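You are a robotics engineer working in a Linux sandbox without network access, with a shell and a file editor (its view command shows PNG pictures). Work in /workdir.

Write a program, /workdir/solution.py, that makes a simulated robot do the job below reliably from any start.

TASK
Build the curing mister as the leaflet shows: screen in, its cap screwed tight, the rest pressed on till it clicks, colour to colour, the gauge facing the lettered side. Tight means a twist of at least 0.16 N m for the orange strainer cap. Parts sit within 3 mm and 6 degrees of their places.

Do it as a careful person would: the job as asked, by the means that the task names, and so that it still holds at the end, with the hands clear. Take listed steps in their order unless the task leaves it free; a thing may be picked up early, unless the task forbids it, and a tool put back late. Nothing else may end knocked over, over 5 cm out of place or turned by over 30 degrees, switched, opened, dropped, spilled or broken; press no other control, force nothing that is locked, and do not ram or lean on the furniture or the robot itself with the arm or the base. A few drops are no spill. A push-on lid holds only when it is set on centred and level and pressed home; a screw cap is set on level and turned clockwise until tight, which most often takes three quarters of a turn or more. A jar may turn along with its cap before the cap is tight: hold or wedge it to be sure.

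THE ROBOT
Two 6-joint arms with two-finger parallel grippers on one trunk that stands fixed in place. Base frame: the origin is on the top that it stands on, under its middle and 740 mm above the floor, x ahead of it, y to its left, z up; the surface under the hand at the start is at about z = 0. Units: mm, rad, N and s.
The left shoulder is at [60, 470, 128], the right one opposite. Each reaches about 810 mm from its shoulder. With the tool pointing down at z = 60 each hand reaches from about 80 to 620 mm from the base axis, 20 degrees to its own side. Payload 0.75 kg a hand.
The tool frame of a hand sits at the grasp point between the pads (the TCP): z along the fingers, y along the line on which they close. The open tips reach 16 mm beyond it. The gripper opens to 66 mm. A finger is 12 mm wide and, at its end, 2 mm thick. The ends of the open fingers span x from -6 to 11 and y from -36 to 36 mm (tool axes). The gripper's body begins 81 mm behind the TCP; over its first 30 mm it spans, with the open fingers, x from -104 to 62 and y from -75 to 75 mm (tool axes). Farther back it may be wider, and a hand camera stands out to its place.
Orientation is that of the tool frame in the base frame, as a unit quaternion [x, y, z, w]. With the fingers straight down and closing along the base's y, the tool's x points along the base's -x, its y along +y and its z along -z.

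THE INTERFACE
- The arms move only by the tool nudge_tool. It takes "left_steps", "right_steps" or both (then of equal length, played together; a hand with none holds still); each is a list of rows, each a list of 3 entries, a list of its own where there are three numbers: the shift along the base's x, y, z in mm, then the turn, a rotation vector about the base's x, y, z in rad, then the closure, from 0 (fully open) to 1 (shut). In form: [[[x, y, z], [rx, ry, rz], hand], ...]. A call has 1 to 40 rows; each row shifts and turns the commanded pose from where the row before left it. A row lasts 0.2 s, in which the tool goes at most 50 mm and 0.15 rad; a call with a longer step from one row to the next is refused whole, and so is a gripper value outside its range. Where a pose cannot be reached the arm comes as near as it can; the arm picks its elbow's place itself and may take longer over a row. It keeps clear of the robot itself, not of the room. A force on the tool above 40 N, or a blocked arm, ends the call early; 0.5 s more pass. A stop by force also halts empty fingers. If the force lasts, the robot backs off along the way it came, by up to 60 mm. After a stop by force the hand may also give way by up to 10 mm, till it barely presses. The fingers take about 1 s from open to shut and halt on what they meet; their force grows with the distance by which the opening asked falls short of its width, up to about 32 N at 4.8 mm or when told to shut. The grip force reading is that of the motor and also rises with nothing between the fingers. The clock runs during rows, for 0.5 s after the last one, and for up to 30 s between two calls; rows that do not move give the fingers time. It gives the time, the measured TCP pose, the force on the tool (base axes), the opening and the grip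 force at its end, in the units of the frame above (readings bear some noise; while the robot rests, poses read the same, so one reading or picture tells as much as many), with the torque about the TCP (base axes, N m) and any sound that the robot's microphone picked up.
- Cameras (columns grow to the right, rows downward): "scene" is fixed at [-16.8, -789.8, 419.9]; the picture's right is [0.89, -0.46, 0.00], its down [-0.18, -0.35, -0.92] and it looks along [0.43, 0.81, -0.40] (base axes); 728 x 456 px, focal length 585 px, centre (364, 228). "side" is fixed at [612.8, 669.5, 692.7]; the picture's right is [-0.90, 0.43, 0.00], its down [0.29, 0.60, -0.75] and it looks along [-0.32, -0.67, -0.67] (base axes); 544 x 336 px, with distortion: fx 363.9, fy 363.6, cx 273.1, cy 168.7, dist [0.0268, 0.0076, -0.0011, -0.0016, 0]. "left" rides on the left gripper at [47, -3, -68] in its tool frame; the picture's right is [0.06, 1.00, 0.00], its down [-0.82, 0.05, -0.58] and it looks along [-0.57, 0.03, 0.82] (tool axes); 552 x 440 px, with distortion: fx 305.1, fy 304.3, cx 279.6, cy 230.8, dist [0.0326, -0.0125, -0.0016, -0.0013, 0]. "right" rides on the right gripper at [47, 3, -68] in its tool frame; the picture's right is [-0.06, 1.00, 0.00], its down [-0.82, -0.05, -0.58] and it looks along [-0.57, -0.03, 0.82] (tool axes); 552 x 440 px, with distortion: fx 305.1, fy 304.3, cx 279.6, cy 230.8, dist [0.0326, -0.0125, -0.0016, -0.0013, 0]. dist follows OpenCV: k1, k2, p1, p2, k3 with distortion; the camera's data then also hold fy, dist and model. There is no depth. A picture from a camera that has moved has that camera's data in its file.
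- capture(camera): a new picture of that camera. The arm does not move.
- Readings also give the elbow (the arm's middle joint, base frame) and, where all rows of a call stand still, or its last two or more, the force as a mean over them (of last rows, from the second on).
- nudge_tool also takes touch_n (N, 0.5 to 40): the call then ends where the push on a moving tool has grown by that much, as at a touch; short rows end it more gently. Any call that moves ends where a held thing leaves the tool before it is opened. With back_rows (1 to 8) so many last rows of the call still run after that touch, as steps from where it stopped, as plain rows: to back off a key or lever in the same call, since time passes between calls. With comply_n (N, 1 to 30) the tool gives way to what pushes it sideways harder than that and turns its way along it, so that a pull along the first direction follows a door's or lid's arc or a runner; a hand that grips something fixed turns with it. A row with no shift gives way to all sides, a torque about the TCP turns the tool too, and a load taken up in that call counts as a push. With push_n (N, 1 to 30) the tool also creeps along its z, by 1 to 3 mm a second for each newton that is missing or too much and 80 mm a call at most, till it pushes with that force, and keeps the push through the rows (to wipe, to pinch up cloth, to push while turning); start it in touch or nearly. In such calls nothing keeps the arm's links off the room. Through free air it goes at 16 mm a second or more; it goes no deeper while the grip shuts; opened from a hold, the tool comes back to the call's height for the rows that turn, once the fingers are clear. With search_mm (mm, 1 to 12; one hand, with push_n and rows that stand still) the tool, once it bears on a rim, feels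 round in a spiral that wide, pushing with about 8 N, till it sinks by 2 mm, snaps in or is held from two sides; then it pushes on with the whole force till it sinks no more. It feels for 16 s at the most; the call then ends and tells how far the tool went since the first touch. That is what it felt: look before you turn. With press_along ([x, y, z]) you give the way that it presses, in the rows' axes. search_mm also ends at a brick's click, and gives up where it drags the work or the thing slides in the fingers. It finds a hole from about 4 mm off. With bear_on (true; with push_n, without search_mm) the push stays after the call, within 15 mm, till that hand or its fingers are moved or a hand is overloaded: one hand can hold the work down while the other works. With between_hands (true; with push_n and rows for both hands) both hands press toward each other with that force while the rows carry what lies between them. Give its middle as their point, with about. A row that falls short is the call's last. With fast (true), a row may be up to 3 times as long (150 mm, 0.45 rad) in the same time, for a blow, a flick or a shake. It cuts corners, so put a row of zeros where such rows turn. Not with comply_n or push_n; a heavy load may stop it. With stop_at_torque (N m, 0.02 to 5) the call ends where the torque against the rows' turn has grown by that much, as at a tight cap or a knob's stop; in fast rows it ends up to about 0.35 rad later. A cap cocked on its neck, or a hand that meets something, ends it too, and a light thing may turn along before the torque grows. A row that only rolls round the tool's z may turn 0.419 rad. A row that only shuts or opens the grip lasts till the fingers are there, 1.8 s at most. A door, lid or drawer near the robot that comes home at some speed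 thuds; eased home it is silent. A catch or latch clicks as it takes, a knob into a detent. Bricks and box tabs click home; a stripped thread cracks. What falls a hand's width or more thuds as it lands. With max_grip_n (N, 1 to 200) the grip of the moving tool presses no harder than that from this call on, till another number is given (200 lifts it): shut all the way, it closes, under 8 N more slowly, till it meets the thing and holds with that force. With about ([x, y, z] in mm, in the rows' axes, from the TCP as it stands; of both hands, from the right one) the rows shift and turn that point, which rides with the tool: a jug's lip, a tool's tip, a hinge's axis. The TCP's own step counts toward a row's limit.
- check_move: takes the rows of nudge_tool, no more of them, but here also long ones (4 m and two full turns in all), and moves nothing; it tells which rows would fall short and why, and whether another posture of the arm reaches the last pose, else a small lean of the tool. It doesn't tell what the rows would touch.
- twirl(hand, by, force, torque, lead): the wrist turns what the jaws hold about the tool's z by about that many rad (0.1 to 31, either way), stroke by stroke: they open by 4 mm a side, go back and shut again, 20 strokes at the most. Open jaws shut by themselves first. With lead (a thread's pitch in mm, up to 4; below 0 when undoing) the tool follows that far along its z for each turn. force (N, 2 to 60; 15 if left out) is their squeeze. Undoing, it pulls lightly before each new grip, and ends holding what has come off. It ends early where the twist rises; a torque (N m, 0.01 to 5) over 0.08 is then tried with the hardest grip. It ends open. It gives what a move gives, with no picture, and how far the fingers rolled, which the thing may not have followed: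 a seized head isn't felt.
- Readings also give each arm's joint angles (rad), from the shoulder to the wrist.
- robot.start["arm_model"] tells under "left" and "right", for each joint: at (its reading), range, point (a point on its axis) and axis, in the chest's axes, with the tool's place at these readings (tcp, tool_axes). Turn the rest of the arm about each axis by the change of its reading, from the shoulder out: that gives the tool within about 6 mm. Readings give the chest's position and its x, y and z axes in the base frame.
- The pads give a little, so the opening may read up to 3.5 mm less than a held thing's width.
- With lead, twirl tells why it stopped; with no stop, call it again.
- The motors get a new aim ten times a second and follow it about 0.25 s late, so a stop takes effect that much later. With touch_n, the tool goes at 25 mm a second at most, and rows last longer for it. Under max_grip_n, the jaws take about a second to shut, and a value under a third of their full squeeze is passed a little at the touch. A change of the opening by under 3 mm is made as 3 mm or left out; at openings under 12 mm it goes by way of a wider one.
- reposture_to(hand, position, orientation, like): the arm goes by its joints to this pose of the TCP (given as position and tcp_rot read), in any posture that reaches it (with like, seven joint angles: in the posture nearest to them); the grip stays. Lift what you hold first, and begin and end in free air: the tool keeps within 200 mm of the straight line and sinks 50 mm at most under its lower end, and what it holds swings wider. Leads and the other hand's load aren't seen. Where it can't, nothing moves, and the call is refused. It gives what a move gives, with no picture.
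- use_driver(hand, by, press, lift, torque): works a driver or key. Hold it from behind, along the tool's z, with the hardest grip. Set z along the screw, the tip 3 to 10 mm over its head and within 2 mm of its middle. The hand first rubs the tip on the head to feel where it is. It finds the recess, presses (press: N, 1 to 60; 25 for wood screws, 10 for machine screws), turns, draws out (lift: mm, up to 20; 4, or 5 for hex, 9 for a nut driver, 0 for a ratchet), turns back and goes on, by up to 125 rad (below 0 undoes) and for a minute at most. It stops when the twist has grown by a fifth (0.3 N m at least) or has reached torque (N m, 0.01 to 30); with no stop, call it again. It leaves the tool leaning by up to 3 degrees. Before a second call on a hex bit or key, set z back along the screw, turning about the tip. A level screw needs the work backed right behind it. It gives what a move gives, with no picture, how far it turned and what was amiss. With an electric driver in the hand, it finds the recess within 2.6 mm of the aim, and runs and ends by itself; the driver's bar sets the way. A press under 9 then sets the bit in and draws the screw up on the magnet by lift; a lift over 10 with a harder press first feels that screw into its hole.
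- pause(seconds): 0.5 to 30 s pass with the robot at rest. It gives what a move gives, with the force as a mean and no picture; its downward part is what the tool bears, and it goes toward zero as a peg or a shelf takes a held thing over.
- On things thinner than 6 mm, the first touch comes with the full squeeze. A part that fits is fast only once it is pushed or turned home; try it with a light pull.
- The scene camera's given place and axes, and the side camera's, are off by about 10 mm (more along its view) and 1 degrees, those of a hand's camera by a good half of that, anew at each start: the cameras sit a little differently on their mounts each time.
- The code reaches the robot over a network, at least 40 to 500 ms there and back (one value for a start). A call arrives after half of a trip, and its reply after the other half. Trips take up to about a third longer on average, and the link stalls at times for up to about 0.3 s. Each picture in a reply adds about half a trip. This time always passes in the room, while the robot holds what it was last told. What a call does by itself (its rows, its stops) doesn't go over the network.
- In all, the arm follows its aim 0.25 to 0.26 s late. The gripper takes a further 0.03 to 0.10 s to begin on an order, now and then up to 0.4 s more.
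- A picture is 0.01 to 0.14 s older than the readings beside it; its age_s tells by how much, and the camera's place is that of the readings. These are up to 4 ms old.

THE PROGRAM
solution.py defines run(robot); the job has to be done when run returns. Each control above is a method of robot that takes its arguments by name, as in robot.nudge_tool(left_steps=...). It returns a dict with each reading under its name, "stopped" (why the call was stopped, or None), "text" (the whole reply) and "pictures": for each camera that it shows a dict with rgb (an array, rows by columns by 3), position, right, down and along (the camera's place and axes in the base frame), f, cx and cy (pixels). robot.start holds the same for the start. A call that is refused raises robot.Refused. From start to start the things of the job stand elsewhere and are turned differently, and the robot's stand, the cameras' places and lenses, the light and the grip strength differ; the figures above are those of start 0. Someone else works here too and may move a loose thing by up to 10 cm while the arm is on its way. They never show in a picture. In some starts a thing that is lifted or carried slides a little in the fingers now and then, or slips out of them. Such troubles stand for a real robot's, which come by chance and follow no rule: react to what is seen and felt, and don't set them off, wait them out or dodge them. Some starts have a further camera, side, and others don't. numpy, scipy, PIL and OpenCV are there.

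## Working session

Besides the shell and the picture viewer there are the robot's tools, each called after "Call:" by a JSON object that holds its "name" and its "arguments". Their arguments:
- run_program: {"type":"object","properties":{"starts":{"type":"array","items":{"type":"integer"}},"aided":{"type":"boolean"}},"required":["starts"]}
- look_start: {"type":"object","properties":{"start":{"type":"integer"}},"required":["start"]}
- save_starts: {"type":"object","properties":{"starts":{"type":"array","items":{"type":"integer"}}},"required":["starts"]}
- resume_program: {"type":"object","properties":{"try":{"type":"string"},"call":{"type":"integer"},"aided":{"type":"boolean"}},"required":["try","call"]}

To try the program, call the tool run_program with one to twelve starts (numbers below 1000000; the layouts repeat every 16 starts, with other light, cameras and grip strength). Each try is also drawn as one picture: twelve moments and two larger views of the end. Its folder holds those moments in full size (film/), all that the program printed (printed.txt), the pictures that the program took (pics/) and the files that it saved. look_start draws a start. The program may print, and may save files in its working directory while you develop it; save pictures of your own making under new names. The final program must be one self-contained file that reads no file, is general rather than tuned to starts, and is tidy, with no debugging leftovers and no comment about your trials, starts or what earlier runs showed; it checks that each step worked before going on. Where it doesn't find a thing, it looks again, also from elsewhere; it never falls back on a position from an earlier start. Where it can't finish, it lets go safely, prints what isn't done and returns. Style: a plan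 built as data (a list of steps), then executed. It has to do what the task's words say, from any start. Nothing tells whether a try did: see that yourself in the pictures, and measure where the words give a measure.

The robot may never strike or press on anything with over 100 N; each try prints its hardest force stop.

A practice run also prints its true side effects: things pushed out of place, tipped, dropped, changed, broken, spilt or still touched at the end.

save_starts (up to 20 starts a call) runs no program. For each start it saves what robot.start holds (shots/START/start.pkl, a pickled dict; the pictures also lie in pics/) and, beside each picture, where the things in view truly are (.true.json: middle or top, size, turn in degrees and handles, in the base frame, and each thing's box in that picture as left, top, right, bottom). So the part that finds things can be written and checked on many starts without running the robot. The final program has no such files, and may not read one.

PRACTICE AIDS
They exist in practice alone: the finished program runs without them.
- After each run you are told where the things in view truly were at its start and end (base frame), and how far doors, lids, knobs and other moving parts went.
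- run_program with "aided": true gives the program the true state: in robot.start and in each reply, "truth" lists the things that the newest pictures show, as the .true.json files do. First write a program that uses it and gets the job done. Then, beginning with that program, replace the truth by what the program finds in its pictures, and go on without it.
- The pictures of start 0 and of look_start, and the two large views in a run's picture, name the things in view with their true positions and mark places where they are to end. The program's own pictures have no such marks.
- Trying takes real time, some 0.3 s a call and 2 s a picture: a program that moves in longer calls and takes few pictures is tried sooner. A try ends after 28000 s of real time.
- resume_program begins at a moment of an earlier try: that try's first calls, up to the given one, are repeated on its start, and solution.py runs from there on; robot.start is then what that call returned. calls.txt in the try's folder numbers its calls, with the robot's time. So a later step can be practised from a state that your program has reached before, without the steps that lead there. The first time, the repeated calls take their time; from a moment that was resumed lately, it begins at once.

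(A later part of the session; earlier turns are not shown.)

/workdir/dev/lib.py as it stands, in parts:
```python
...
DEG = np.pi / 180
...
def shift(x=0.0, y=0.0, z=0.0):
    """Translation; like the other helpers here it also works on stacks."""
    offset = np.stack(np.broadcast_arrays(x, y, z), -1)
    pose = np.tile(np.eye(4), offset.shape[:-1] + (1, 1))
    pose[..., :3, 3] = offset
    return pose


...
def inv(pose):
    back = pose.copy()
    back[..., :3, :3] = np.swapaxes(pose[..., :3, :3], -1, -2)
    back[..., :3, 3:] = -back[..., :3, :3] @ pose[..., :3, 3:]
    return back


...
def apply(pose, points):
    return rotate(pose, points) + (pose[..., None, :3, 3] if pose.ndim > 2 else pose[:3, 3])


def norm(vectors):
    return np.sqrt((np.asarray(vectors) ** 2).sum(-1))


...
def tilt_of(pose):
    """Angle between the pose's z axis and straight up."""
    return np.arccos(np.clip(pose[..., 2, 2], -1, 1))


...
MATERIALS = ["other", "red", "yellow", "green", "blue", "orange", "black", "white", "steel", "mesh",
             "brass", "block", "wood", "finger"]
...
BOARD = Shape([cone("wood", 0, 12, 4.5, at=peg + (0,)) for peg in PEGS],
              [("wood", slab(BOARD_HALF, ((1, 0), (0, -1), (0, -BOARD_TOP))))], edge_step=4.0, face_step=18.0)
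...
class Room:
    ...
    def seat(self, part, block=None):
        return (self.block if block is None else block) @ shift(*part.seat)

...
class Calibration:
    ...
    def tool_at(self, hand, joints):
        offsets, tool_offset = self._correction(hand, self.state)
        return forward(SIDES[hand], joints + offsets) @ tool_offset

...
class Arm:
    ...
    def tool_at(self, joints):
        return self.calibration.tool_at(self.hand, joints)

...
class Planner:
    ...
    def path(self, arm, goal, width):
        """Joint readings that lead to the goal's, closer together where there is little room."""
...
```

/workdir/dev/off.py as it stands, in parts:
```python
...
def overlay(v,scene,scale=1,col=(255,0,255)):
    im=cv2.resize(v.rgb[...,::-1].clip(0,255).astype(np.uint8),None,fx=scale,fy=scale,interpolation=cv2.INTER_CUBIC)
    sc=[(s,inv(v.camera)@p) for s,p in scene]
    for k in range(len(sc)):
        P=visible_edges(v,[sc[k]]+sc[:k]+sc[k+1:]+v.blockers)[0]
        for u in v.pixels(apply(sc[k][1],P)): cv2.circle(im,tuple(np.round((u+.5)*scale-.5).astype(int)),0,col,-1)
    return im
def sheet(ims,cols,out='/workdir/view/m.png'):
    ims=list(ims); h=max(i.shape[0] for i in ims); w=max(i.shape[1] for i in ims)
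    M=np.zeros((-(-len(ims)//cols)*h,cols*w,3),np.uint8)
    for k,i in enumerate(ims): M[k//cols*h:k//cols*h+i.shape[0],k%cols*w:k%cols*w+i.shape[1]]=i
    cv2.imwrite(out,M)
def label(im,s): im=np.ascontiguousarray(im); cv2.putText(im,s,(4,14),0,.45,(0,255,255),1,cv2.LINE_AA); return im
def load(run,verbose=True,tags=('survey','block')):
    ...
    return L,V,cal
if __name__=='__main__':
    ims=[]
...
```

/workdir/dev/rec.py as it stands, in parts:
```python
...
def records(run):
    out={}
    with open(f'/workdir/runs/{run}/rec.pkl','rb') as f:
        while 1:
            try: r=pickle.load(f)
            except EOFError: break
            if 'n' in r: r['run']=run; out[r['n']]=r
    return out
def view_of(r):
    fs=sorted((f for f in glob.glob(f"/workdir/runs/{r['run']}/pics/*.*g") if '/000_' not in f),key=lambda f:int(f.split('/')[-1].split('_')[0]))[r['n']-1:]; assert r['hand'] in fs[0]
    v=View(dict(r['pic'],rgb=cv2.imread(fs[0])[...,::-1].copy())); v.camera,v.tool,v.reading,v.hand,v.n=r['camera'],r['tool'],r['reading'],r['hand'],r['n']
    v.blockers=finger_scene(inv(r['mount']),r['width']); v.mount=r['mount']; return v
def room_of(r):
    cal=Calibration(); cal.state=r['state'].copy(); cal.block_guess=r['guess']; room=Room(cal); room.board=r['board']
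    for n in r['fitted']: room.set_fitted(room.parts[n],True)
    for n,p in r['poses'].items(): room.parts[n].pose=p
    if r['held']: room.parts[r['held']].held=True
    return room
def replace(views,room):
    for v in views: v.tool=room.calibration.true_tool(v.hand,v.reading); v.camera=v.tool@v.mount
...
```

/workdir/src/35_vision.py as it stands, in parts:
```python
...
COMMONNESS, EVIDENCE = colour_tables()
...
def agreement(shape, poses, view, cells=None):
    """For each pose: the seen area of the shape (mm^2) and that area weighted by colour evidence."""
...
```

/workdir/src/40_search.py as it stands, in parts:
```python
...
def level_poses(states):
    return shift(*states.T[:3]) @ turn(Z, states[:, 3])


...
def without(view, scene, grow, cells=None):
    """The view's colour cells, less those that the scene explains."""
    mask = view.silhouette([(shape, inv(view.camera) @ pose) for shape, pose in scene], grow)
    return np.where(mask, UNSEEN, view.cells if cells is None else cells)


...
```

```bash
cd /workdir && cat > /tmp/a.py <<'E'
import sys; sys.path.insert(0,'/workdir/dev')
from rec import *
def allrec(run):
    with open(f'/workdir/runs/{run}/rec.pkl','rb') as f:
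        while 1:
            try: yield pickle.load(f)
            except EOFError: break
for s in range(32,40):
    run='018_start%d'%s; last=None; seq=[]
    for r in allrec(run):
        if 'move' in r and r['by']=='press_home':
            room=room_of(last); p=room.parts[last['held']]
            T=inv(room.seat(p))@room.calibration.tool_at(r['move'],r['q']); w=last['width']
            tips=apply(T,np.array([[x,y*w/2,17] for x in(-2.5,7.4) for y in(-1,1)]))
            k=tips[:,2].argmin()
            seq.append('%.1f/%.1f/%.0f'%(tips[k,2],(T@last['grasp'])[2,3],r['F'][2])); info='%s %-13s lean %.0f r %.1f w %.1f'%(run,p.name,180-tilt_of(T)/DEG,norm(tips[k,:2]),w)
        else:
            if seq and ('hose' in info or 'riser' in info or 'drain' in info): print(info,' '.join(seq))
            seq=[]
            if 'n' in r: last=r
E
python3 /tmp/a.py | sort -k2,3
```

```text
018_start32 drain cap     lean 22 r 8.7 w 17.8 4.7/-0.2/10 3.7/-1.2/10
018_start33 drain cap     lean 8 r 9.7 w 17.5 4.2/0.3/14 3.8/-0.1/20
018_start34 drain cap     lean 10 r 9.6 w 17.4 5.3/0.7/10 3.9/-0.7/15
018_start35 drain cap     lean 20 r 9.4 w 17.7 4.1/0.3/11 3.1/-0.7/10
018_start36 drain cap     lean 2 r 10.5 w 16.8 1.5/-0.2/10 0.7/-1.0/16
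018_start37 drain cap     lean 21 r 8.5 w 17.8 5.5/0.7/13
018_start38 drain cap     lean 21 r 8.6 w 17.8 4.2/0.2/11 3.3/-0.7/10
018_start39 drain cap     lean 2 r 10.3 w 17.6 4.8/0.8/13
018_start32 green riser   lean 34 r 9.9 w 19.8 4.1/2.3/12 4.1/2.2/12 2.9/1.1/19
018_start33 green riser   lean 34 r 10.2 w 19.6 6.0/2.4/12 6.2/2.6/16 5.1/1.4/17
018_start34 green riser   lean 32 r 9.8 w 19.5 5.7/1.1/10 4.7/0.1/15
018_start35 green riser   lean 32 r 9.8 w 19.7 4.8/2.0/12 4.5/1.7/14 3.6/0.8/19
018_start36 green riser   lean 43 r 9.2 w 20.0 5.1/1.9/7 4.8/1.7/11 4.4/1.2/18 2.8/-0.3/23
018_start37 green riser   lean 44 r 10.4 w 19.7 2.9/0.5/10 1.6/-0.8/23
018_start38 green riser   lean 34 r 8.4 w 19.8 5.2/2.2/16 4.0/1.0/23
018_start39 green riser   lean 53 r 10.8 w 19.8 6.3/2.4/10 5.2/1.4/14
018_start32 hose tail     lean 46 r 10.6 w 19.8 4.5/-0.2/13 3.2/-1.5/21
018_start33 hose tail     lean 43 r 8.7 w 19.9 4.1/0.9/14 3.2/0.1/20
018_start34 hose tail     lean 30 r 9.3 w 18.6 4.0/2.8/7 1.8/0.6/8 1.6/0.3/14 1.1/-0.1/17 0.3/-0.9/24
018_start35 hose tail     lean 47 r 9.8 w 19.7 6.1/4.3/12 4.7/3.0/21
018_start36 hose tail     lean 42 r 10.1 w 19.8 1.1/-2.1/10 0.9/-2.3/17 -0.0/-3.3/23
018_start37 hose tail     lean 9 r 10.7 w 19.7 4.3/2.1/14 4.5/2.3/14 4.1/1.9/14 1.6/-0.6/29
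018_start38 hose tail     lean 32 r 11.2 w 19.6 2.8/1.4/9 2.6/1.1/14 2.0/0.4/16 0.6/-1.0/24
018_start39 hose tail     lean 34 r 9.1 w 19.4 2.7/1.7/19 1.7/0.8/26
018_start39 hose tail     lean 39 r 9.9 w 19.4 1.5/1.2/14 1.4/1.0/24 1.4/1.1/32 1.8/1.4/0
018_start39 hose tail     lean 40 r 9.5 w 18.7 1.4/0.9/15 1.3/0.9/24 1.3/0.9/30 1.7/1.2/0
018_start39 hose tail     lean 41 r 10.1 w 19.4 1.7/1.1/13 1.6/1.0/22 1.5/1.0/31 1.6/1.1/0
018_start39 hose tail     lean 41 r 10.2 w 19.4 1.5/1.1/15 1.5/1.0/23 1.5/1.0/32 1.4/1.0/37 1.7/1.3/-0
018_start39 hose tail     lean 41 r 9.6 w 18.7 1.4/1.0/11 1.4/1.0/22 1.3/0.9/30 1.5/1.1/0
018_start39 hose tail     lean 42 r 10.3 w 19.4 3.9/0.7/14 3.7/0.4/23 1.5/-1.7/27 1.3/-1.9/38 1.4/-1.8/-0
018_start32 red riser     lean 41 r 12.2 w 19.8 3.5/1.8/10 3.2/1.5/15 3.0/1.3/20 1.6/-0.2/22
018_start33 red riser     lean 54 r 9.2 w 19.8 4.4/1.4/12 3.4/0.5/18
018_start34 red riser     lean 41 r 8.7 w 19.8 4.8/0.7/11
018_start35 red riser     lean 35 r 8.7 w 19.7 6.8/1.6/14 5.7/0.5/13
018_start36 red riser     lean 44 r 10.3 w 19.8 4.8/1.8/10 4.5/1.5/13 4.4/1.5/18 3.3/0.4/24
018_start37 red riser     lean 40 r 8.9 w 19.8 5.5/1.6/9 4.1/0.2/12
018_start39 red riser     lean 45 r 10.9 w 19.8 7.4/0.4/11 6.2/-0.9/12
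018_start32 yellow riser  lean 35 r 10.1 w 19.5 5.7/2.3/9 4.7/1.3/19
018_start33 yellow riser  lean 35 r 10.4 w 19.6 5.6/2.4/9 5.4/2.2/14 4.6/1.4/20
018_start34 yellow riser  lean 34 r 9.8 w 18.9 3.3/2.8/10 3.0/2.5/12 2.0/1.4/18
018_start35 yellow riser  lean 37 r 10.8 w 19.7 3.0/3.1/10 1.8/1.9/13
018_start36 yellow riser  lean 35 r 10.1 w 19.8 5.5/1.9/15 4.7/1.1/18
018_start37 yellow riser  lean 47 r 10.6 w 20.0 4.6/1.8/7 4.4/1.6/12 3.0/0.3/16
018_start38 yellow riser  lean 34 r 11.7 w 20.0 5.3/2.4/16 4.3/1.4/21
018_start39 yellow riser  lean 34 r 9.0 w 19.8 9.0/4.6/17 8.3/4.0/16 3.6/-0.8/20
```

```bash
cd /workdir && sed -n 192,445p runs/018_start38/log.txt | grep -v "settle>\|push over" | cut -c1-175
```

```text
 411   726   37    find_in_hand> #85 sup 0.80 n 157 change [-0.6  0.1 -1.8  0.1 -2.1 -0.9] y 0.1 w 19.8 err [-3.1  1.3  1.2] tilt 105/105
 411   726   37   set_down [ 152.71 -164.8    10.95]
 413   734   38    find_in_hand> #86 sup 0.89 n 158 change [-0.6  0.   0.1 -0.  -2.3  0.1] y 0.1 w 19.8 err [-4.5  1.4  0.3] tilt 94/92
 415   738   38    let_go F [0.2, -1.6, 15.7] T [-0.53, 0.24, 0.13] w 19.8
 420   743   38    judge #87 0.89 moved [ 0.6  0.1 -0.5 -0.  -0.1 -0.2] err [-3.7  1.9 -0.6] tilt 92/92
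 420   743   38   route> right lean -34 r 10 cost 2.6 spot None
 420   743   38   pick red riser
 422   749   38    judge #88 0.74 moved [-4.2  0.4  0.6  0.   0.5 -0. ] err [-8.   2.3  0.4] tilt 91/92
 427   756   38    find_in_hand> #89 sup 0.84 n 75 change [-0.6 -0.1  1.  -0.2  0.4 -0.2] y -0.1 w 19.9 err [-6.7  1.8 -0.2] tilt 90/91
 427   756   38   lower_onto 
 427   756   39    SETBACK in lower_onto no clear way
 427   756   39  recover 
 429   759   39   put_aside 
 429   759   39    set_down [ 129.34 -184.31    0.  ]
 432   768   39     let_go F [2.0, 4.4, 18.4] T [-0.63, 0.24, -0.02] w 19.9
 437   774   39     judge #90 0.73 moved [-0.1 -0.5  2.4 -0.5 -0.   0. ] err [-4.   1.4  2.4] tilt 0/0
 437   774   39  press_on red riser
 437   774   40   route> right lean 0 r 10 cost 0.7 spot None
 437   774   40   pick red riser
 439   777   40    judge #91 0.72 moved [-0.1 -0.5 -0.5  0.9  0.1 -0. ] err [-4.   0.3  1.9] tilt 0/0
 444   784   40    find_in_hand> #92 sup 0.86 n 200 change [-1.8 -0.1  0.8 -0.  -0.3  0. ] y -0.1 w 19.9 err [-4.8  1.   1.1] tilt 1/0
 444   784   40   lower_onto 
 446   791   41    find_in_hand> #93 sup 0.82 n 155 change [-0.2 -0.   0.   0.  -0.  -0. ] y -0.1 w 19.9 err [-4.   1.2  1. ] tilt 1/2
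 446   791   41    take_in> #93 True sup 0.90 n 272 chi 1 moved [-0.1  0.2  0.2 -0. ]
 448   793   41    find_in_hand> #94 sup 0.76 n 162 change [-0.1  0.1 -0.1 -0.  -0.3 -0. ] y -0.0 w 19.9 err [-4.   0.8  0.6] tilt 1/1
 448   793   41    take_in> #94 True sup 0.90 n 135 chi 1 moved [-0.1  0.1 -0.1 -0. ]
 450   799   41    wiggle_to> over [-4.3  0.3  6.8] entry 10.5 F [2.5, 3.3, 14.0] T [-0.39, 0.23, 0.03] w 19.9
 451   803   41    wiggle_to> over [-4.5  0.3  6.6] entry 10.5 F [3.0, 3.9, 16.8] T [-0.41, 0.32, 0.05] w 19.8
 453   805   41    find_in_hand> #95 sup 0.30 n 114 change [ -1.2  -0.5   5.    0.6 -17.9   0.1] y -0.6 w 19.8 err [-4.8  1.2 -4.2] tilt 18/24
 453   805   41    SETBACK in lower_onto it does not sit in the fingers as it should
 453   805   41  recover 
 456   810   41   put_aside 
 456   810   41    set_down [ 124.62 -116.86    0.  ]
 461   827   42     let_go F [1.6, 2.3, 22.4] T [-0.52, 0.11, 0.03] w 19.7
 466   832   42     judge #96 0.11 moved [-2.8  3.1 -0.9  0.2 -0.2 -0. ] err [ 22.7 -24.8  28.1] tilt 0/92
 466   832   42  press_on red riser
 466   832   42   inspect red riser
 471   844   43    locate> #98 red riser 0.90 err [-4.4  0.5 -0.3] tilt 91/92
 471   844   43   route> right lean 95 r 10 cost 7.0 spot (array([ 143., -206.,   11.]), array([-1.,  0., -0.]))
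 471   844   43   pick red riser
 474   851   44    judge #99 0.91 moved [-0.8  0.1  0.4  0.5  0.5  0. ] err [-5.2  0.5  0.6] tilt 91/92
 480   859   44    find_in_hand> #100 sup 0.84 n 181 change [-2.2  0.   0.3  0.1  0.   0.6] y 0.0 w 19.6 err [-5.2  0.4  0.8] tilt 91/92
 480   859   44   set_down [ 143.11 -205.75   10.95]
 482   862   44    find_in_hand> #101 sup 0.74 n 162 change [-0.5 -0.  -0.1  0.   4.6  0.3] y 0.0 w 19.6 err [-3.6  1.3 -1.7] tilt 96/93
 485   867   44    let_go F [-0.6, -2.5, 21.6] T [-0.55, 0.22, 0.05] w 19.6
 490   872   44    judge #102 0.88 moved [ 1.4  0.5 -0.2  0.   1.   0.6] err [-4.   0.3  0.4] tilt 91/92
 490   872   44   route> right lean -34 r 10 cost 2.4 spot None
 490   872   44   pick red riser
 493   883   44    judge #103 0.76 moved [-3.1  0.8  0.8 -0.  -0.6 -0.2] err [-7.1  1.3  0.7] tilt 91/92
 498   890   44    find_in_hand> #104 sup 0.74 n 87 change [ 0.1 -0.4  0.8  0.5  0.6  0.3] y -0.4 w 19.6 err [-6.1  1.4  0.3] tilt 90/91
 498   890   44   lower_onto 
 498   890   45    SETBACK in lower_onto no clear way
 498   890   45  recover 
 500   892   45   put_aside 
 500   892   45    set_down [ 108.45 -161.53    0.  ]
 503   902   45     let_go F [-1.1, 2.7, 15.7] T [-0.59, 0.19, -0.03] w 19.6
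 508   907   45     judge #105 0.74 moved [-0.2 -0.4  2.5 -0.5  0.1  0. ] err [-4.4  1.7  2.5] tilt 1/0
 508   907   45  press_on red riser
 508   907   46   route> right lean 0 r 10 cost 0.7 spot None
 508   907   46   pick red riser
 510   910   46    judge #106 0.71 moved [ 0.2 -0.3 -0.8  0.9 -0.1 -0. ] err [-4.3  0.8  1.7] tilt 0/0
 516   917   46    find_in_hand> #107 sup 0.87 n 197 change [-1.6  0.   0.6 -0.2 -0.2 -0. ] y 0.0 w 19.6 err [-4.9  0.7  1. ] tilt 1/0
 516   917   46   lower_onto 
 518   924   47    find_in_hand> #108 sup 0.83 n 181 change [-0.1  0.   0.  -0.  -0.  -0. ] y 0.0 w 19.6 err [-4.7  0.4  0.4] tilt 0/1
 518   924   47    take_in> #108 True sup 0.92 n 276 chi 0 moved [-0.1  0.   0.1  0. ]
 520   927   47    find_in_hand> #109 sup 0.81 n 178 change [-0.1 -0.  -0.2  0.  -0.3  0. ] y 0.0 w 19.6 err [-4.5  0.8  0.3] tilt 0/1
 520   927   47    take_in> #109 True sup 0.92 n 225 chi 0 moved [0.  0.  0.1 0. ]
 522   932   47    wiggle_to> over [-2.7  0.2 11.8] entry 10.5 F [1.1, 2.2, 14.4] T [-0.4, 0.39, -0.03] w 19.6
 523   936   47    wiggle_to> over [-3.   0.2 11.6] entry 10.5 F [2.2, 0.6, 13.7] T [-0.39, 0.35, 0.03] w 19.6
 525   938   47    find_in_hand> #110 sup 0.77 n 180 change [-2.  -0.1 -0.8  0.2 -9.2  0. ] y -0.1 w 19.6 err [-4.6  1.3  1. ] tilt 9/8
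 525   938   47    take_in> #110 True sup 0.93 n 150 chi 1 moved [-0.1  0.   0.4 -0. ]
 525   938   47    SETBACK in lower_onto it has shifted in the fingers
 525   938   47  recover 
 528   943   47   put_aside 
 528   943   47    set_down [ 115.59 -145.52    0.  ]
 532   955   48     let_go F [1.2, 3.8, 20.5] T [-0.52, 0.19, 0.03] w 19.4
 537   960   48     judge #111 0.70 moved [ 0.2 -0.9  2.7  0.4 -0.2 -0. ] err [-4.   0.6  2.7] tilt 0/0
 537   960   48  press_on green nozzle
 537   960   48   inspect green nozzle
 542   972   49    locate> #113 green nozzle 0.90 err [-4.6  1.3  0.5] tilt 90/90
 542   972   49   route> right lean 64 r 10 cost 5.4 spot (array([ 484., -222.,   12.]), array([0., 0., 1.]))
 542   972   49   pick green nozzle
 546   985   49    judge #114 0.94 moved [ 0.3 -0.  -0.8 -0.   0.   0.2] err [-4.2  1.2 -0.3] tilt 90/90
 552   992   49    find_in_hand> #115 sup 0.89 n 95 change [-0.3  0.1 -0.2 -0.5 -0.2  0.9] y 0.1 w 17.9 err [-4.1  1.1 -0. ] tilt 89/90
 552   992   49   set_down [ 483.74 -221.68   12.  ]
 555  1003   50    find_in_hand> #116 sup 0.76 n 93 change [-0.1 -0.   0.2  0.1  0.1 -0.2] y 0.0 w 17.9 err [-3.8  1.6 -0. ] tilt 0/1
 557  1006   50    let_go F [-10.9, -2.9, 7.7] T [0.03, 0.34, 0.33] w 17.9
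 562  1012   50    judge #117 0.87 moved [ 0.3 -1.9 -0.3  0.1  0.1  0. ] err [-4.2  1.1 -0.3] tilt 0/0
 562  1012   50   route> right lean 0 r 10 cost 0.6 spot None
 562  1012   50   pick green nozzle
 564  1017   50    judge #118 0.82 moved [ 0.5  0.9  0.5  0.3 -0.  -0. ] err [-3.7  2.   0.2] tilt 0/0
 570  1024   50    find_in_hand> #119 sup 0.60 n 91 change [-2.4 -0.   4.4 -0.4 14.5  0.1] y -0.0 w 18.0 err [-6.3  4.5 -4. ] tilt 14/0
 570  1024   50   lower_onto 
 572  1029   50    find_in_hand> #120 sup 0.73 n 106 change [  0.5   0.   -4.2   0.  -15.7   0. ] y -0.0 w 18.0 err [-4.6  0.6  1.6] tilt 16/14
 572  1029   50    take_in> #120 True sup 0.91 n 854 chi 2 moved [-0.1 -0.1  0.3  0. ]
 574  1031   51    find_in_hand> #121 sup 0.76 n 108 change [ 0.1 -0.  -0.2  0.1 -0.3  0. ] y -0.0 w 18.0 err [-5.5 -0.2  0.7] tilt 1/1
 574  1031   51    take_in> #121 True sup 0.79 n 500 chi 6 moved [ 0.2  0.7 -0.2  0. ]
 581  1042   51    wiggle_to> over [-0.7  0.3 11.4] entry 10.0 F [1.0, 6.6, 15.7] T [-0.28, 0.26, 0.0] w 18.0
 582  1046   51    wiggle_to> over [-0.8 -0.1 11.4] entry 10.0 F [-1.8, -5.4, 11.5] T [-0.11, 0.01, 0.02] w 18.0
 584  1047   51    find_in_hand> #122 sup 0.71 n 101 change [-0.1  0.  -0.1 -0.1 -0.8 -0. ] y -0.0 w 18.0 err [-5.2  0.1  1.1] tilt 1/1
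 584  1047   51    take_in> #122 True sup 0.78 n 494 chi 2 moved [ 0.3  0.3 -0.   0. ]
 587  1054   51    wiggle_to> over [-0.3 -1.3  5.4] entry 10.0 F [5.7, 14.5, 16.2] T [-0.45, 0.09, 0.04] w 18.0
 587  1054   51   press_home lean 2 q2 1.21
 588  1055   51    !! stopped None heard snap
 588  1055   51   press_home> True
 588  1055   51   let_go F [5.3, 10.1, 19.3] T [-0.48, 0.27, 0.03] w 18.0
 593  1060   51     take_in> #123 True sup 0.80 n 631 chi 2 moved [ 0.   0.  -0.7 -0.1]
 593  1060   51    fit_on_seat> #123 [-0.2  0.3  0.8  1.3 -0.2  0. ]
 593  1060   51   sits_right> True err [-4.4  0.4 -0.1] tilt 0/1 TRUE off [-1.  0.  0.] tilt 1 yaw 46 blk [320.0, 29.0] -160.0
 593  1060   51  press_on> DONE green nozzle
 593  1060   51  press_on yellow nozzle
 593  1060   51   inspect yellow nozzle
 598  1074   52    locate> #125 yellow nozzle 0.40 err [-1.   7.6 -2.6] tilt 87/90
 598  1074   52   search_near yellow nozzle
 602  1082   52    locate> #127 yellow nozzle 0.43 err [-3.5 16.4 -8.4] tilt 91/90
 602  1082   52   inspect yellow nozzle
 606  1090   53    locate> #129 yellow nozzle 0.43 err [-1.4  2.4 -3.2] tilt 110/90
 606  1090   53   search_near yellow nozzle
 610  1098   53    locate> #131 
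 610  1098   53    locate> #131 yellow nozzle 0.45 err [  5.2  -6.5 -16.4] tilt 93/90
 610  1098   53   inspect yellow nozzle
 614  1106   54    locate> #133 
 614  1106   54   search_near yellow nozzle
 618  1113   54    locate> #135 
 618  1113   54    locate> #135 
 618  1113   54   survey 
 618  1113   54    find_block 
 621  1122   55     take_in> #136 True sup 0.91 n 1096 chi 1 moved [-0.6 -0.1  0.2 -0. ]
 623  1125   55     take_in> #137 True sup 0.91 n 829 chi 4 moved [-0.2 -0.7  0.4  0. ]
 635  1146   56    find_block 
 638  1153   56     take_in> #144 True sup 0.95 n 1048 chi 5 moved [-0.2  0.2 -0.2  0. ]
 640  1160   57     take_in> #145 True sup 0.94 n 763 chi 5 moved [-0.4 -0.7 -0.   0.2]
 652  1178   61    locate> #151 drain cap 1.00 err [-6.5  1.4 -2.8] tilt 0/0; red knob 0.94 err [-6.   0.4 -3.1] tilt 98/94; yellow knob 0.93 err [-5.3  2.  -3.6] tilt 0/0; ho
 652  1178   62    locate> #151 yellow nozzle 0.44 err [-297.4  944.    -5.1] tilt 94/90
 652  1178   62   survey> board [348.14 114.46] missing []
 652  1178   62   inspect yellow nozzle
 657  1195   62    locate> #153 
 657  1195   62   SETBACK in press_on it is not to be found
 657  1195   62  recover 
 659  1197   62  press_on yellow nozzle
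 659  1197   62   search_near yellow nozzle
 663  1202   62    locate> #155 
 663  1202   62    locate> #155 
 663  1202   62   survey 
 663  1202   62    find_block 
 665  1206   63     take_in> #156 True sup 0.95 n 1074 chi 1 moved [ 0.  -0.4  0.2 -0. ]
 667  1210   63     take_in> #157 True sup 0.86 n 895 chi 5 moved [-0.4 -0.6  0.5  0. ]
 679  1228   64    find_block 
 682  1236   65     take_in> #164 True sup 0.93 n 1069 chi 2 moved [-0.8 -0.6 -0.3  0.2]
 684  1241   65     take_in> #165 True sup 0.87 n 827 chi 3 moved [ 0.   0.1 -0.1  0. ]
 696  1258   70    locate> #171 drain cap 0.99 err [-6.4  1.8 -2.2] tilt 0/0; hose tail 0.93 err [-5.3  2.7 -1.9] tilt 97/97; red knob 0.95 err [-4.2  0.3 -1.4] tilt 96/94; ye
 696  1258   70    locate> #171 
 696  1258   70   survey> board [348.14 114.46] missing []
 696  1258   70   inspect yellow nozzle
 701  1275   70    locate> #173 
 701  1275   70   search_near yellow nozzle
 705  1281   70    locate> #175 
 705  1281   70    locate> #175 
 705  1281   70   survey 
 705  1281   70    find_block 
 707  1288   71     take_in> #176 True sup 0.93 n 1260 chi 1 moved [-0.4 -0.2 -0.  -0. ]
 709  1294   71     take_in> #177 True sup 0.89 n 839 chi 4 moved [-0.2  0.1 -0.3 -0.1]
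 721  1315   72    find_block 
 724  1324   73     take_in> #184 True sup 0.94 n 1109 chi 2 moved [-0.3 -0.5 -0.1  0.2]
 726  1330   73     take_in> #185 True sup 0.93 n 950 chi 2 moved [ 0.1 -0.2  0.3  0.1]
 738  1346   79    locate> #191 drain cap 0.99 err [-6.7  1.7 -2.6] tilt 0/0; yellow knob 0.94 err [-5.8  2.6 -3.8] tilt 0/0; red knob 0.93 err [-4.6  0.3 -2.1] tilt 97/94; ho
 738  1346   79    locate> #191 
 738  1346   79   survey> board [348.14 114.46] missing []
 738  1346   79   inspect yellow nozzle
 743  1368   79    locate> #193 
 743  1368   79   search_near yellow nozzle
 744  1370   79    !! stopped stopped in row 4 (left hand): the arm was blocked; the commanded pose is now the measured one heard None
 745  1372   79    SETBACK in search_near the arm was stopped on its way
 745  1372   79  recover 
 747  1374   79  press_on yellow nozzle
 747  1374   79   survey 
 747  1374   79    find_block 
 749  1379   80     take_in> #194 True sup 0.86 n 1191 chi 0 moved [-0.2 -0.2 -0.  -0. ]
 751  1385   80     take_in> #195 True sup 0.97 n 966 chi 3 moved [-0.3 -0.4  0.4  0. ]
 763  1401   81    find_block 
 766  1408   82     take_in> #202 True sup 0.93 n 1082 chi 1 moved [-0.3 -0.1 -0.4  0.1]
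 768  1415   82     take_in> #203 True sup 0.92 n 785 chi 4 moved [-0.3 -0.4 -0.3  0.2]
 780  1429   87    locate> #209 drain cap 0.99 err [-5.4  1.4 -0.7] tilt 1/0; yellow knob 0.93 err [-5.8  0.8 -2.3] tilt 1/0; red knob 0.93 err [-4.6  0.2 -2.4] tilt 97/94; ho
 780  1429   87    locate> #209 
 780  1429   87   survey> board [348.14 114.46] missing []
 780  1429   87   inspect yellow nozzle
 785  1447   88    locate> #211 
 785  1447   88   search_near yellow nozzle
 789  1453   88    locate> #213 
 789  1453   88    locate> #213 
 789  1453   88   survey 
 789  1453   88    find_block 
 791  1457   89     take_in> #214 True sup 0.91 n 1125 chi 0 moved [-0.1  0.1 -0.2 -0. ]
 793  1462   89     take_in> #215 True sup 0.88 n 935 chi 6 moved [-0.5 -0.1 -0.2 -0.1]
 805  1479   89    find_block 
 808  1486   90     take_in> #222 True sup 0.93 n 1121 chi 1 moved [-0.4 -0.1  0.1  0.1]
 810  1491   90     take_in> #223 True sup 0.95 n 829 chi 2 moved [-0.1 -0.4 -0.1  0.2]
 822  1505   95    locate> #229 drain cap 0.99 err [-5.6  1.6 -1.2] tilt 0/0; red knob 0.93 err [-5.1 -0.7 -2.7] tilt 97/94; yellow knob 0.92 err [-5.1  1.6 -3.4] tilt 0/0; ho
 822  1505   95    locate> #229 
 822  1505   95   survey> board [348.14 114.46] missing []
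 822  1505   95   inspect yellow nozzle
 827  1522   95    locate> #231 
 827  1522   95   search_near yellow nozzle
 828  1523   95    !! stopped stopped in row 3 (left hand): the arm was blocked; the commanded pose is now the measured one heard None
 829  1525   95    SETBACK in search_near the arm was stopped on its way
 829  1525   95  recover 
 831  1527   95  press_on yellow nozzle
 831  1527   95   survey 
 831  1527   95    find_block 
 832  1528   95     !! stopped stopped in row 4 (left hand): the arm was blocked; the commanded pose is now the measured one heard None
 833  1530   95     SETBACK in find_block the arm was stopped on its way
 833  1530   95  recover 
 835  1532   95  press_on gauge
 835  1532   95   inspect gauge
 839  1542   96    locate> #233 gauge 0.86 err [-4.6  1.4 -0.5] tilt 90/91
 839  1542   97   route> left lean 64 r 20 cost 4.8 spot (array([329., 266.,  12.]), array([0., 0., 1.]))
 839  1542   97   pick gauge
 842  1551   98    judge #234 0.60 moved [ 0.2  0.3  0.6 -2.5 -0.3  0.7] err [-4.7  1.7 -1.2] tilt 92/91
 846  1557   98     !! stopped stopped in row 2 (left hand): the force on the tool passed its limit at 43 N (the readings are from after the stop); the commanded pose is now t
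 851  1563   98    find_in_hand> #235 sup 0.76 n 128 change [ 2.   1.5  0.7 -0.5 -1.3  1.4] y 1.5 w 38.0 err [-5.2  2.1 -0.3] tilt 92/91
 851  1563   98   set_down [329.39 266.21  12.  ]
 853  1570   98    find_in_hand> #236 sup 0.89 n 128 change [-0.2  0.1  0.8 -0.7 -0.3 -0.4] y 1.6 w 38.0 err [-4.9  2.  -1.2] tilt 2/2
 857  1575   98    let_go F [2.1, -5.2, 10.6] T [0.17, 0.11, 0.18] w 38.0
```

```bash
cd /workdir && cat > /tmp/a.py <<'E'
import sys; sys.path.insert(0,'/workdir/dev')
from rec import *
R=records('018_start38')
ims=[]
t=R[124]['truth']['yellow nozzle']; print(t)
for n in (124,125,126,127,128,129):
    v=view_of(R[n]); ims.append(label(v.rgb[...,::-1].clip(0,255).astype(np.uint8).copy(),'#%d'%n))
cv2.imwrite('/workdir/view/m.png',np.vstack([np.hstack(ims[:3]),np.hstack(ims[3:])]))
E
python3 /tmp/a.py; sed -n 192,285p runs/018_start38/log.txt | grep  "settle>\|wiggle" | cut -c1-175
```

```text
{'name': 'yellow nozzle', 'centre': [426.0, -354.0, 21.0], 'size': [19.0, 19.0, 28.0], 'yaw': -169.0, 'tilt': 90, 'foot_top_z': [11.0, 32.0]}
 407   721   37    settle> True [-0.2 -1.  -1.6]
 408   723   37    settle> True [ 0.6 -0.9  1.1]
 414   736   38    settle> True [ 0.3 -1.1  1. ]
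 423   750   38    settle> True [0.4 0.3 0.5]
 424   752   38    settle> True [0.3 0.4 0.6]
 431   767   39     settle> True [1.1 0.6 2.5]
 440   779   40    settle> True [ 0.8 -0.8 -1.5]
 441   780   40    settle> True [-0.4 -0.8  0.7]
 449   794   41    settle> True [-0.3 -0.2  0.2]
 450   799   41    wiggle_to> over [-4.3  0.3  6.8] entry 10.5 F [2.5, 3.3, 14.0] T [-0.39, 0.23, 0.03] w 19.9
 451   803   41    wiggle_to> over [-4.5  0.3  6.6] entry 10.5 F [3.0, 3.9, 16.8] T [-0.41, 0.32, 0.05] w 19.8
 459   824   42     settle> True [-0.7 -0.1  1.6]
 475   853   44    settle> True [-0.7  0.1  0.3]
 477   856   44    settle> True [ 0.4 -0.2 -0. ]
 483   864   44    settle> True [0.3 0.5 1.8]
 494   884   44    settle> True [ 0.5 -1.  -0.9]
 495   886   44    settle> True [-0.4 -0.2  0.3]
 502   900   45     settle> True [0.  0.5 1. ]
 511   911   46    settle> True [-0.3  0.9  0.1]
 513   914   46    settle> True [ 1.  -0.5 -0. ]
 521   928   47    settle> True [-0.2 -0.2  0.1]
 522   932   47    wiggle_to> over [-2.7  0.2 11.8] entry 10.5 F [1.1, 2.2, 14.4] T [-0.4, 0.39, -0.03] w 19.6
 523   936   47    wiggle_to> over [-3.   0.2 11.6] entry 10.5 F [2.2, 0.6, 13.7] T [-0.39, 0.35, 0.03] w 19.6
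```

View /workdir/view/m.png

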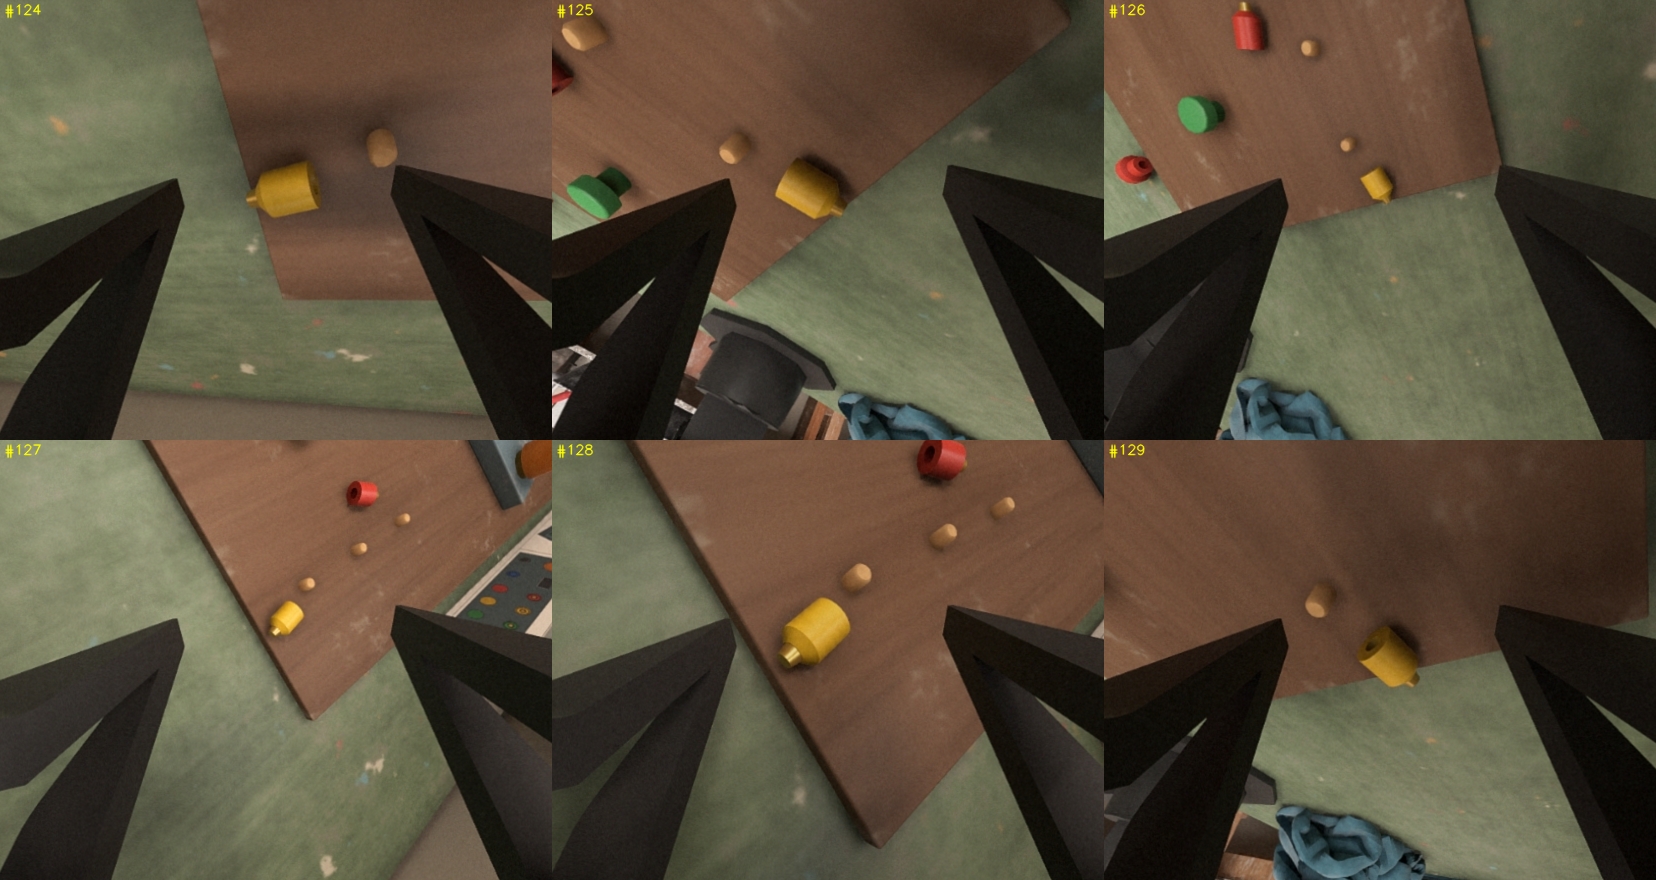

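```bash
cd /workdir && grep -H -m1 "survey>" runs/018*/log.txt runs/017*/log.txt | cut -c1-140; cat > /tmp/a.py <<'E'
import sys,json,glob; import numpy as np
allp={}
for s in range(16):
    T={}
    for f in glob.glob(f'/workdir/shots/{s}/pics/*.true.json'):
        j=json.load(open(f)); 
        for t in (j if isinstance(j,list) else j.get('things',j)): T[t['name']]=t
    if s==0: print({k:(v.get('centre') or v.get('top'),v.get('size')) for k,v in T.items()})
    print(s,[(k,v.get('centre') or v.get('top'),v.get('yaw')) for k,v in T.items() if not any(w in k for w in('riser','nozzle','knob','cap','screen','gauge','hose'))])
    for k,v in T.items():
        if any(w in k for w in('riser','nozzle','knob','cap','screen','gauge','hose')): allp.setdefault(k,[]).append(v['centre'])
for k,v in allp.items(): v=np.array(v); print(k,len(v),v.min(0),v.max(0))
E
python3 /tmp/a.py | cut -c1-900
```

```text
runs/018_start32/log.txt:  59   126   18  survey> board [352.33  52.66] missing []
runs/018_start33/log.txt:  55   105   14  survey> board [360.86  51.64] missing []
runs/018_start34/log.txt:  61   130   31  survey> board [351.01  48.49] missing []
runs/018_start35/log.txt:  75   130   16  survey> board [347.35 124.32] missing []
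runs/018_start36/log.txt:  55    94   14  survey> board [355.45  60.15] missing []
runs/018_start37/log.txt:  55    96   24  survey> board [356.26  -4.29] missing ['screen']
runs/018_start38/log.txt:  55    96   15  survey> board [348.14 114.46] missing ['yellow riser']
runs/018_start39/log.txt:  55   102   15  survey> board [362.9   53.25] missing []
runs/017_start2/log.txt:  55   106   16  survey> board [351.56  50.21] missing []
runs/017_start4/log.txt:  55   113   16  survey> board [353.58  58.7 ] missing ['screen']
runs/017_start7/log.txt:  59   113   17  survey> board [362.84  52.17] missing []
{'mister block': ([371.0, 174.0, 36.0], [300.0, 110.0, 47.0]), 'strainer screen': ([162.0, 213.0, 21.0], [23.0, 23.0, 42.0]), 'red riser': ([355.0, -176.0, 22.0], [21.0, 21.0, 78.0]), 'red nozzle': ([480.0, -338.0, 22.0], [19.0, 19.0, 28.0]), 'red tap knob': ([195.0, -386.0, 14.0], [29.0, 29.0, 27.0]), 'yellow riser': ([413.0, -315.0, 64.0], [21.0, 21.0, 103.0]), 'yellow nozzle': ([326.0, -397.0, 10.0], [19.0, 19.0, 28.0]), 'yellow tap knob': ([292.0, -187.0, 26.0], [29.0, 29.0, 27.0]), 'green riser': ([413.0, -245.0, 76.0], [21.0, 21.0, 128.0]), 'green nozzle': ([454.0, -282.0, 22.0], [19.0, 19.0, 28.0]), 'green tap knob': ([269.0, -347.0, 26.0], [29.0, 29.0, 27.0]), 'pressure gauge': ([386.0, 285.0, 22.0], [40.0, 21.0, 60.0]), 'blue hose tail': ([509.0, 308.0, 22.0], [21.0, 21.0, 46.0]), 'black drain cap': ([161.0, 304.0, 10.0], [19.0, 19.0, 20.0]), 'orange strainer cap': ([259.0, 392.
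0 [('mister block', [371.0, 174.0, 36.0], -179.0), ('mister ware board', [353.0, 50.0, 12.0], -90.0)]
1 [('mister block', [356.0, 97.0, 36.0], -70.0), ('mister ware board', [353.0, 50.0, 12.0], -90.0)]
2 [('mister block', [371.0, 68.0, 36.0], -179.0), ('mister ware board', [353.0, 50.0, 12.0], -90.0)]
3 [('mister block', [323.0, 78.0, 36.0], -172.0), ('mister ware board', [353.0, 50.0, 12.0], -90.0)]
4 [('mister block', [376.0, 28.0, 36.0], 89.0), ('mister ware board', [353.0, 50.0, 12.0], -90.0)]
5 [('mister block', [375.0, 56.0, 36.0], 50.0), ('mister ware board', [355.0, 40.0, 12.0], -90.0)]
6 [('mister block', [323.0, 22.0, 36.0], -163.0), ('mister ware board', [353.0, 50.0, 12.0], -90.0)]
7 [('mister block', [342.0, 100.0, 36.0], -16.0), ('mister ware board', [355.0, 52.0, 12.0], -90.0)]
8 [('mister block', [335.0, 80.0, 36.0], -58.0), ('mister ware board', [353.0, 50.0, 12.0], -90.0)]
9 [('mister block', [401.0, 55.0, 36.0], 79.0), ('mister ware board', [353.0, 50.0, 12.0], -90.0)]
10 [('mister block', [432.0, 14.0, 36.0], -83.0), ('mister ware board', [353.0, 50.0, 12.0], -90.0)]
11 [('mister block', [324.0, 3.0, 36.0], 178.0), ('mister ware board', [353.0, 50.0, 12.0], -90.0)]
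12 [('mister block', [437.0, 69.0, 36.0], -97.0), ('mister ware board', [353.0, 50.0, 12.0], -90.0)]
13 [('mister block', [360.0, 7.0, 36.0], -22.0), ('mister ware board', [353.0, 50.0, 12.0], -90.0)]
14 [('mister block', [350.0, 85.0, 36.0], 98.0), ('mister ware board', [353.0, 50.0, 12.0], -90.0)]
15 [('mister block', [324.0, -35.0, 36.0], 178.0), ('mister ware board', [352.0, 61.0, 12.0], -90.0)]
strainer screen 16 [156. 197.  11.] [370. 467.  33.]
red riser 16 [ 338. -380.   16.] [ 531. -176.   22.]
red nozzle 16 [ 326. -402.    9.] [ 552. -187.   22.]
red tap knob 16 [ 163. -455.   14.] [ 323. -244.   26.]
yellow riser 16 [ 410. -325.   64.] [ 416. -304.   64.]
yellow nozzle 16 [ 326. -447.    9.] [ 500. -181.   22.]
yellow tap knob 16 [  99. -223.   14.] [292. -68.  26.]
green riser 16 [ 410. -255.   76.] [ 415. -234.   76.]
green nozzle 16 [ 313. -375.   21.] [ 488. -118.   22.]
green tap knob 16 [ 134. -417.   14.] [ 314. -230.   26.]
pressure gauge 16 [374. 274.  22.] [514. 402.  22.]
blue hose tail 16 [363. 288.  18.] [524. 397.  22.]
black drain cap 16 [161. 263.   9.] [297. 421.  22.]
orange strainer cap 16 [137. 274.  21.] [309. 452.  33.]
```

```bash
cd /workdir && cat > dev/t_board.py <<'E'
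import sys; sys.path.insert(0,'/workdir/dev')
from rec import *
def survey_views(run):
    R=records(run); ns=[n for n in R if R[n]['board'] is None]; after=R[max(ns)+1]
    room=room_of(after); vs=[view_of(R[n]) for n in ns if R[n]['width']>60 and R[n]['block'][2,3]]
    vs=vs[-16:]; replace(vs,room); return vs,room
if __name__=='__main__':
    vs,room=survey_views(sys.argv[1]); T=shift(353,50,12)
    ims=[]
    for v in vs:
        im=overlay(v,[(BOARD,room.board)]); e=(EVIDENCE[v.cells,MATERIALS.index('wood')]*127+128).astype(np.uint8)
        ims.append(label(cv2.resize(np.hstack([im,np.dstack([e]*3)]),None,fx=.4,fy=.4,interpolation=cv2.INTER_AREA),str(v.n)))
    sheet(ims,4)
    masked=[without(v,[(room.assembly,room.block)],3) for v in vs]
    ys=np.arange(-60,160,10.); st=np.c_[ys*0+room.board[0,3],ys,ys*0+12,ys*0]
    print(np.c_[ys,sum(agreement(BOARD,level_poses(st),*s)[1] for s in zip(vs,masked))/1000].T.round())
E
python3 dev/t_board.py 018_start38
```

```text
[[-60. -50. -40. -30. -20. -10.   0.  10.  20.  30.  40.  50.  60.  70.  80.  90. 100. 110. 120. 130. 140. 150.]
 [616. 590. 603. 624. 622. 650. 658. 684. 694. 682. 720. 702. 684. 681. 643. 630. 616. 601. 554. 550. 543. 540.]]
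```

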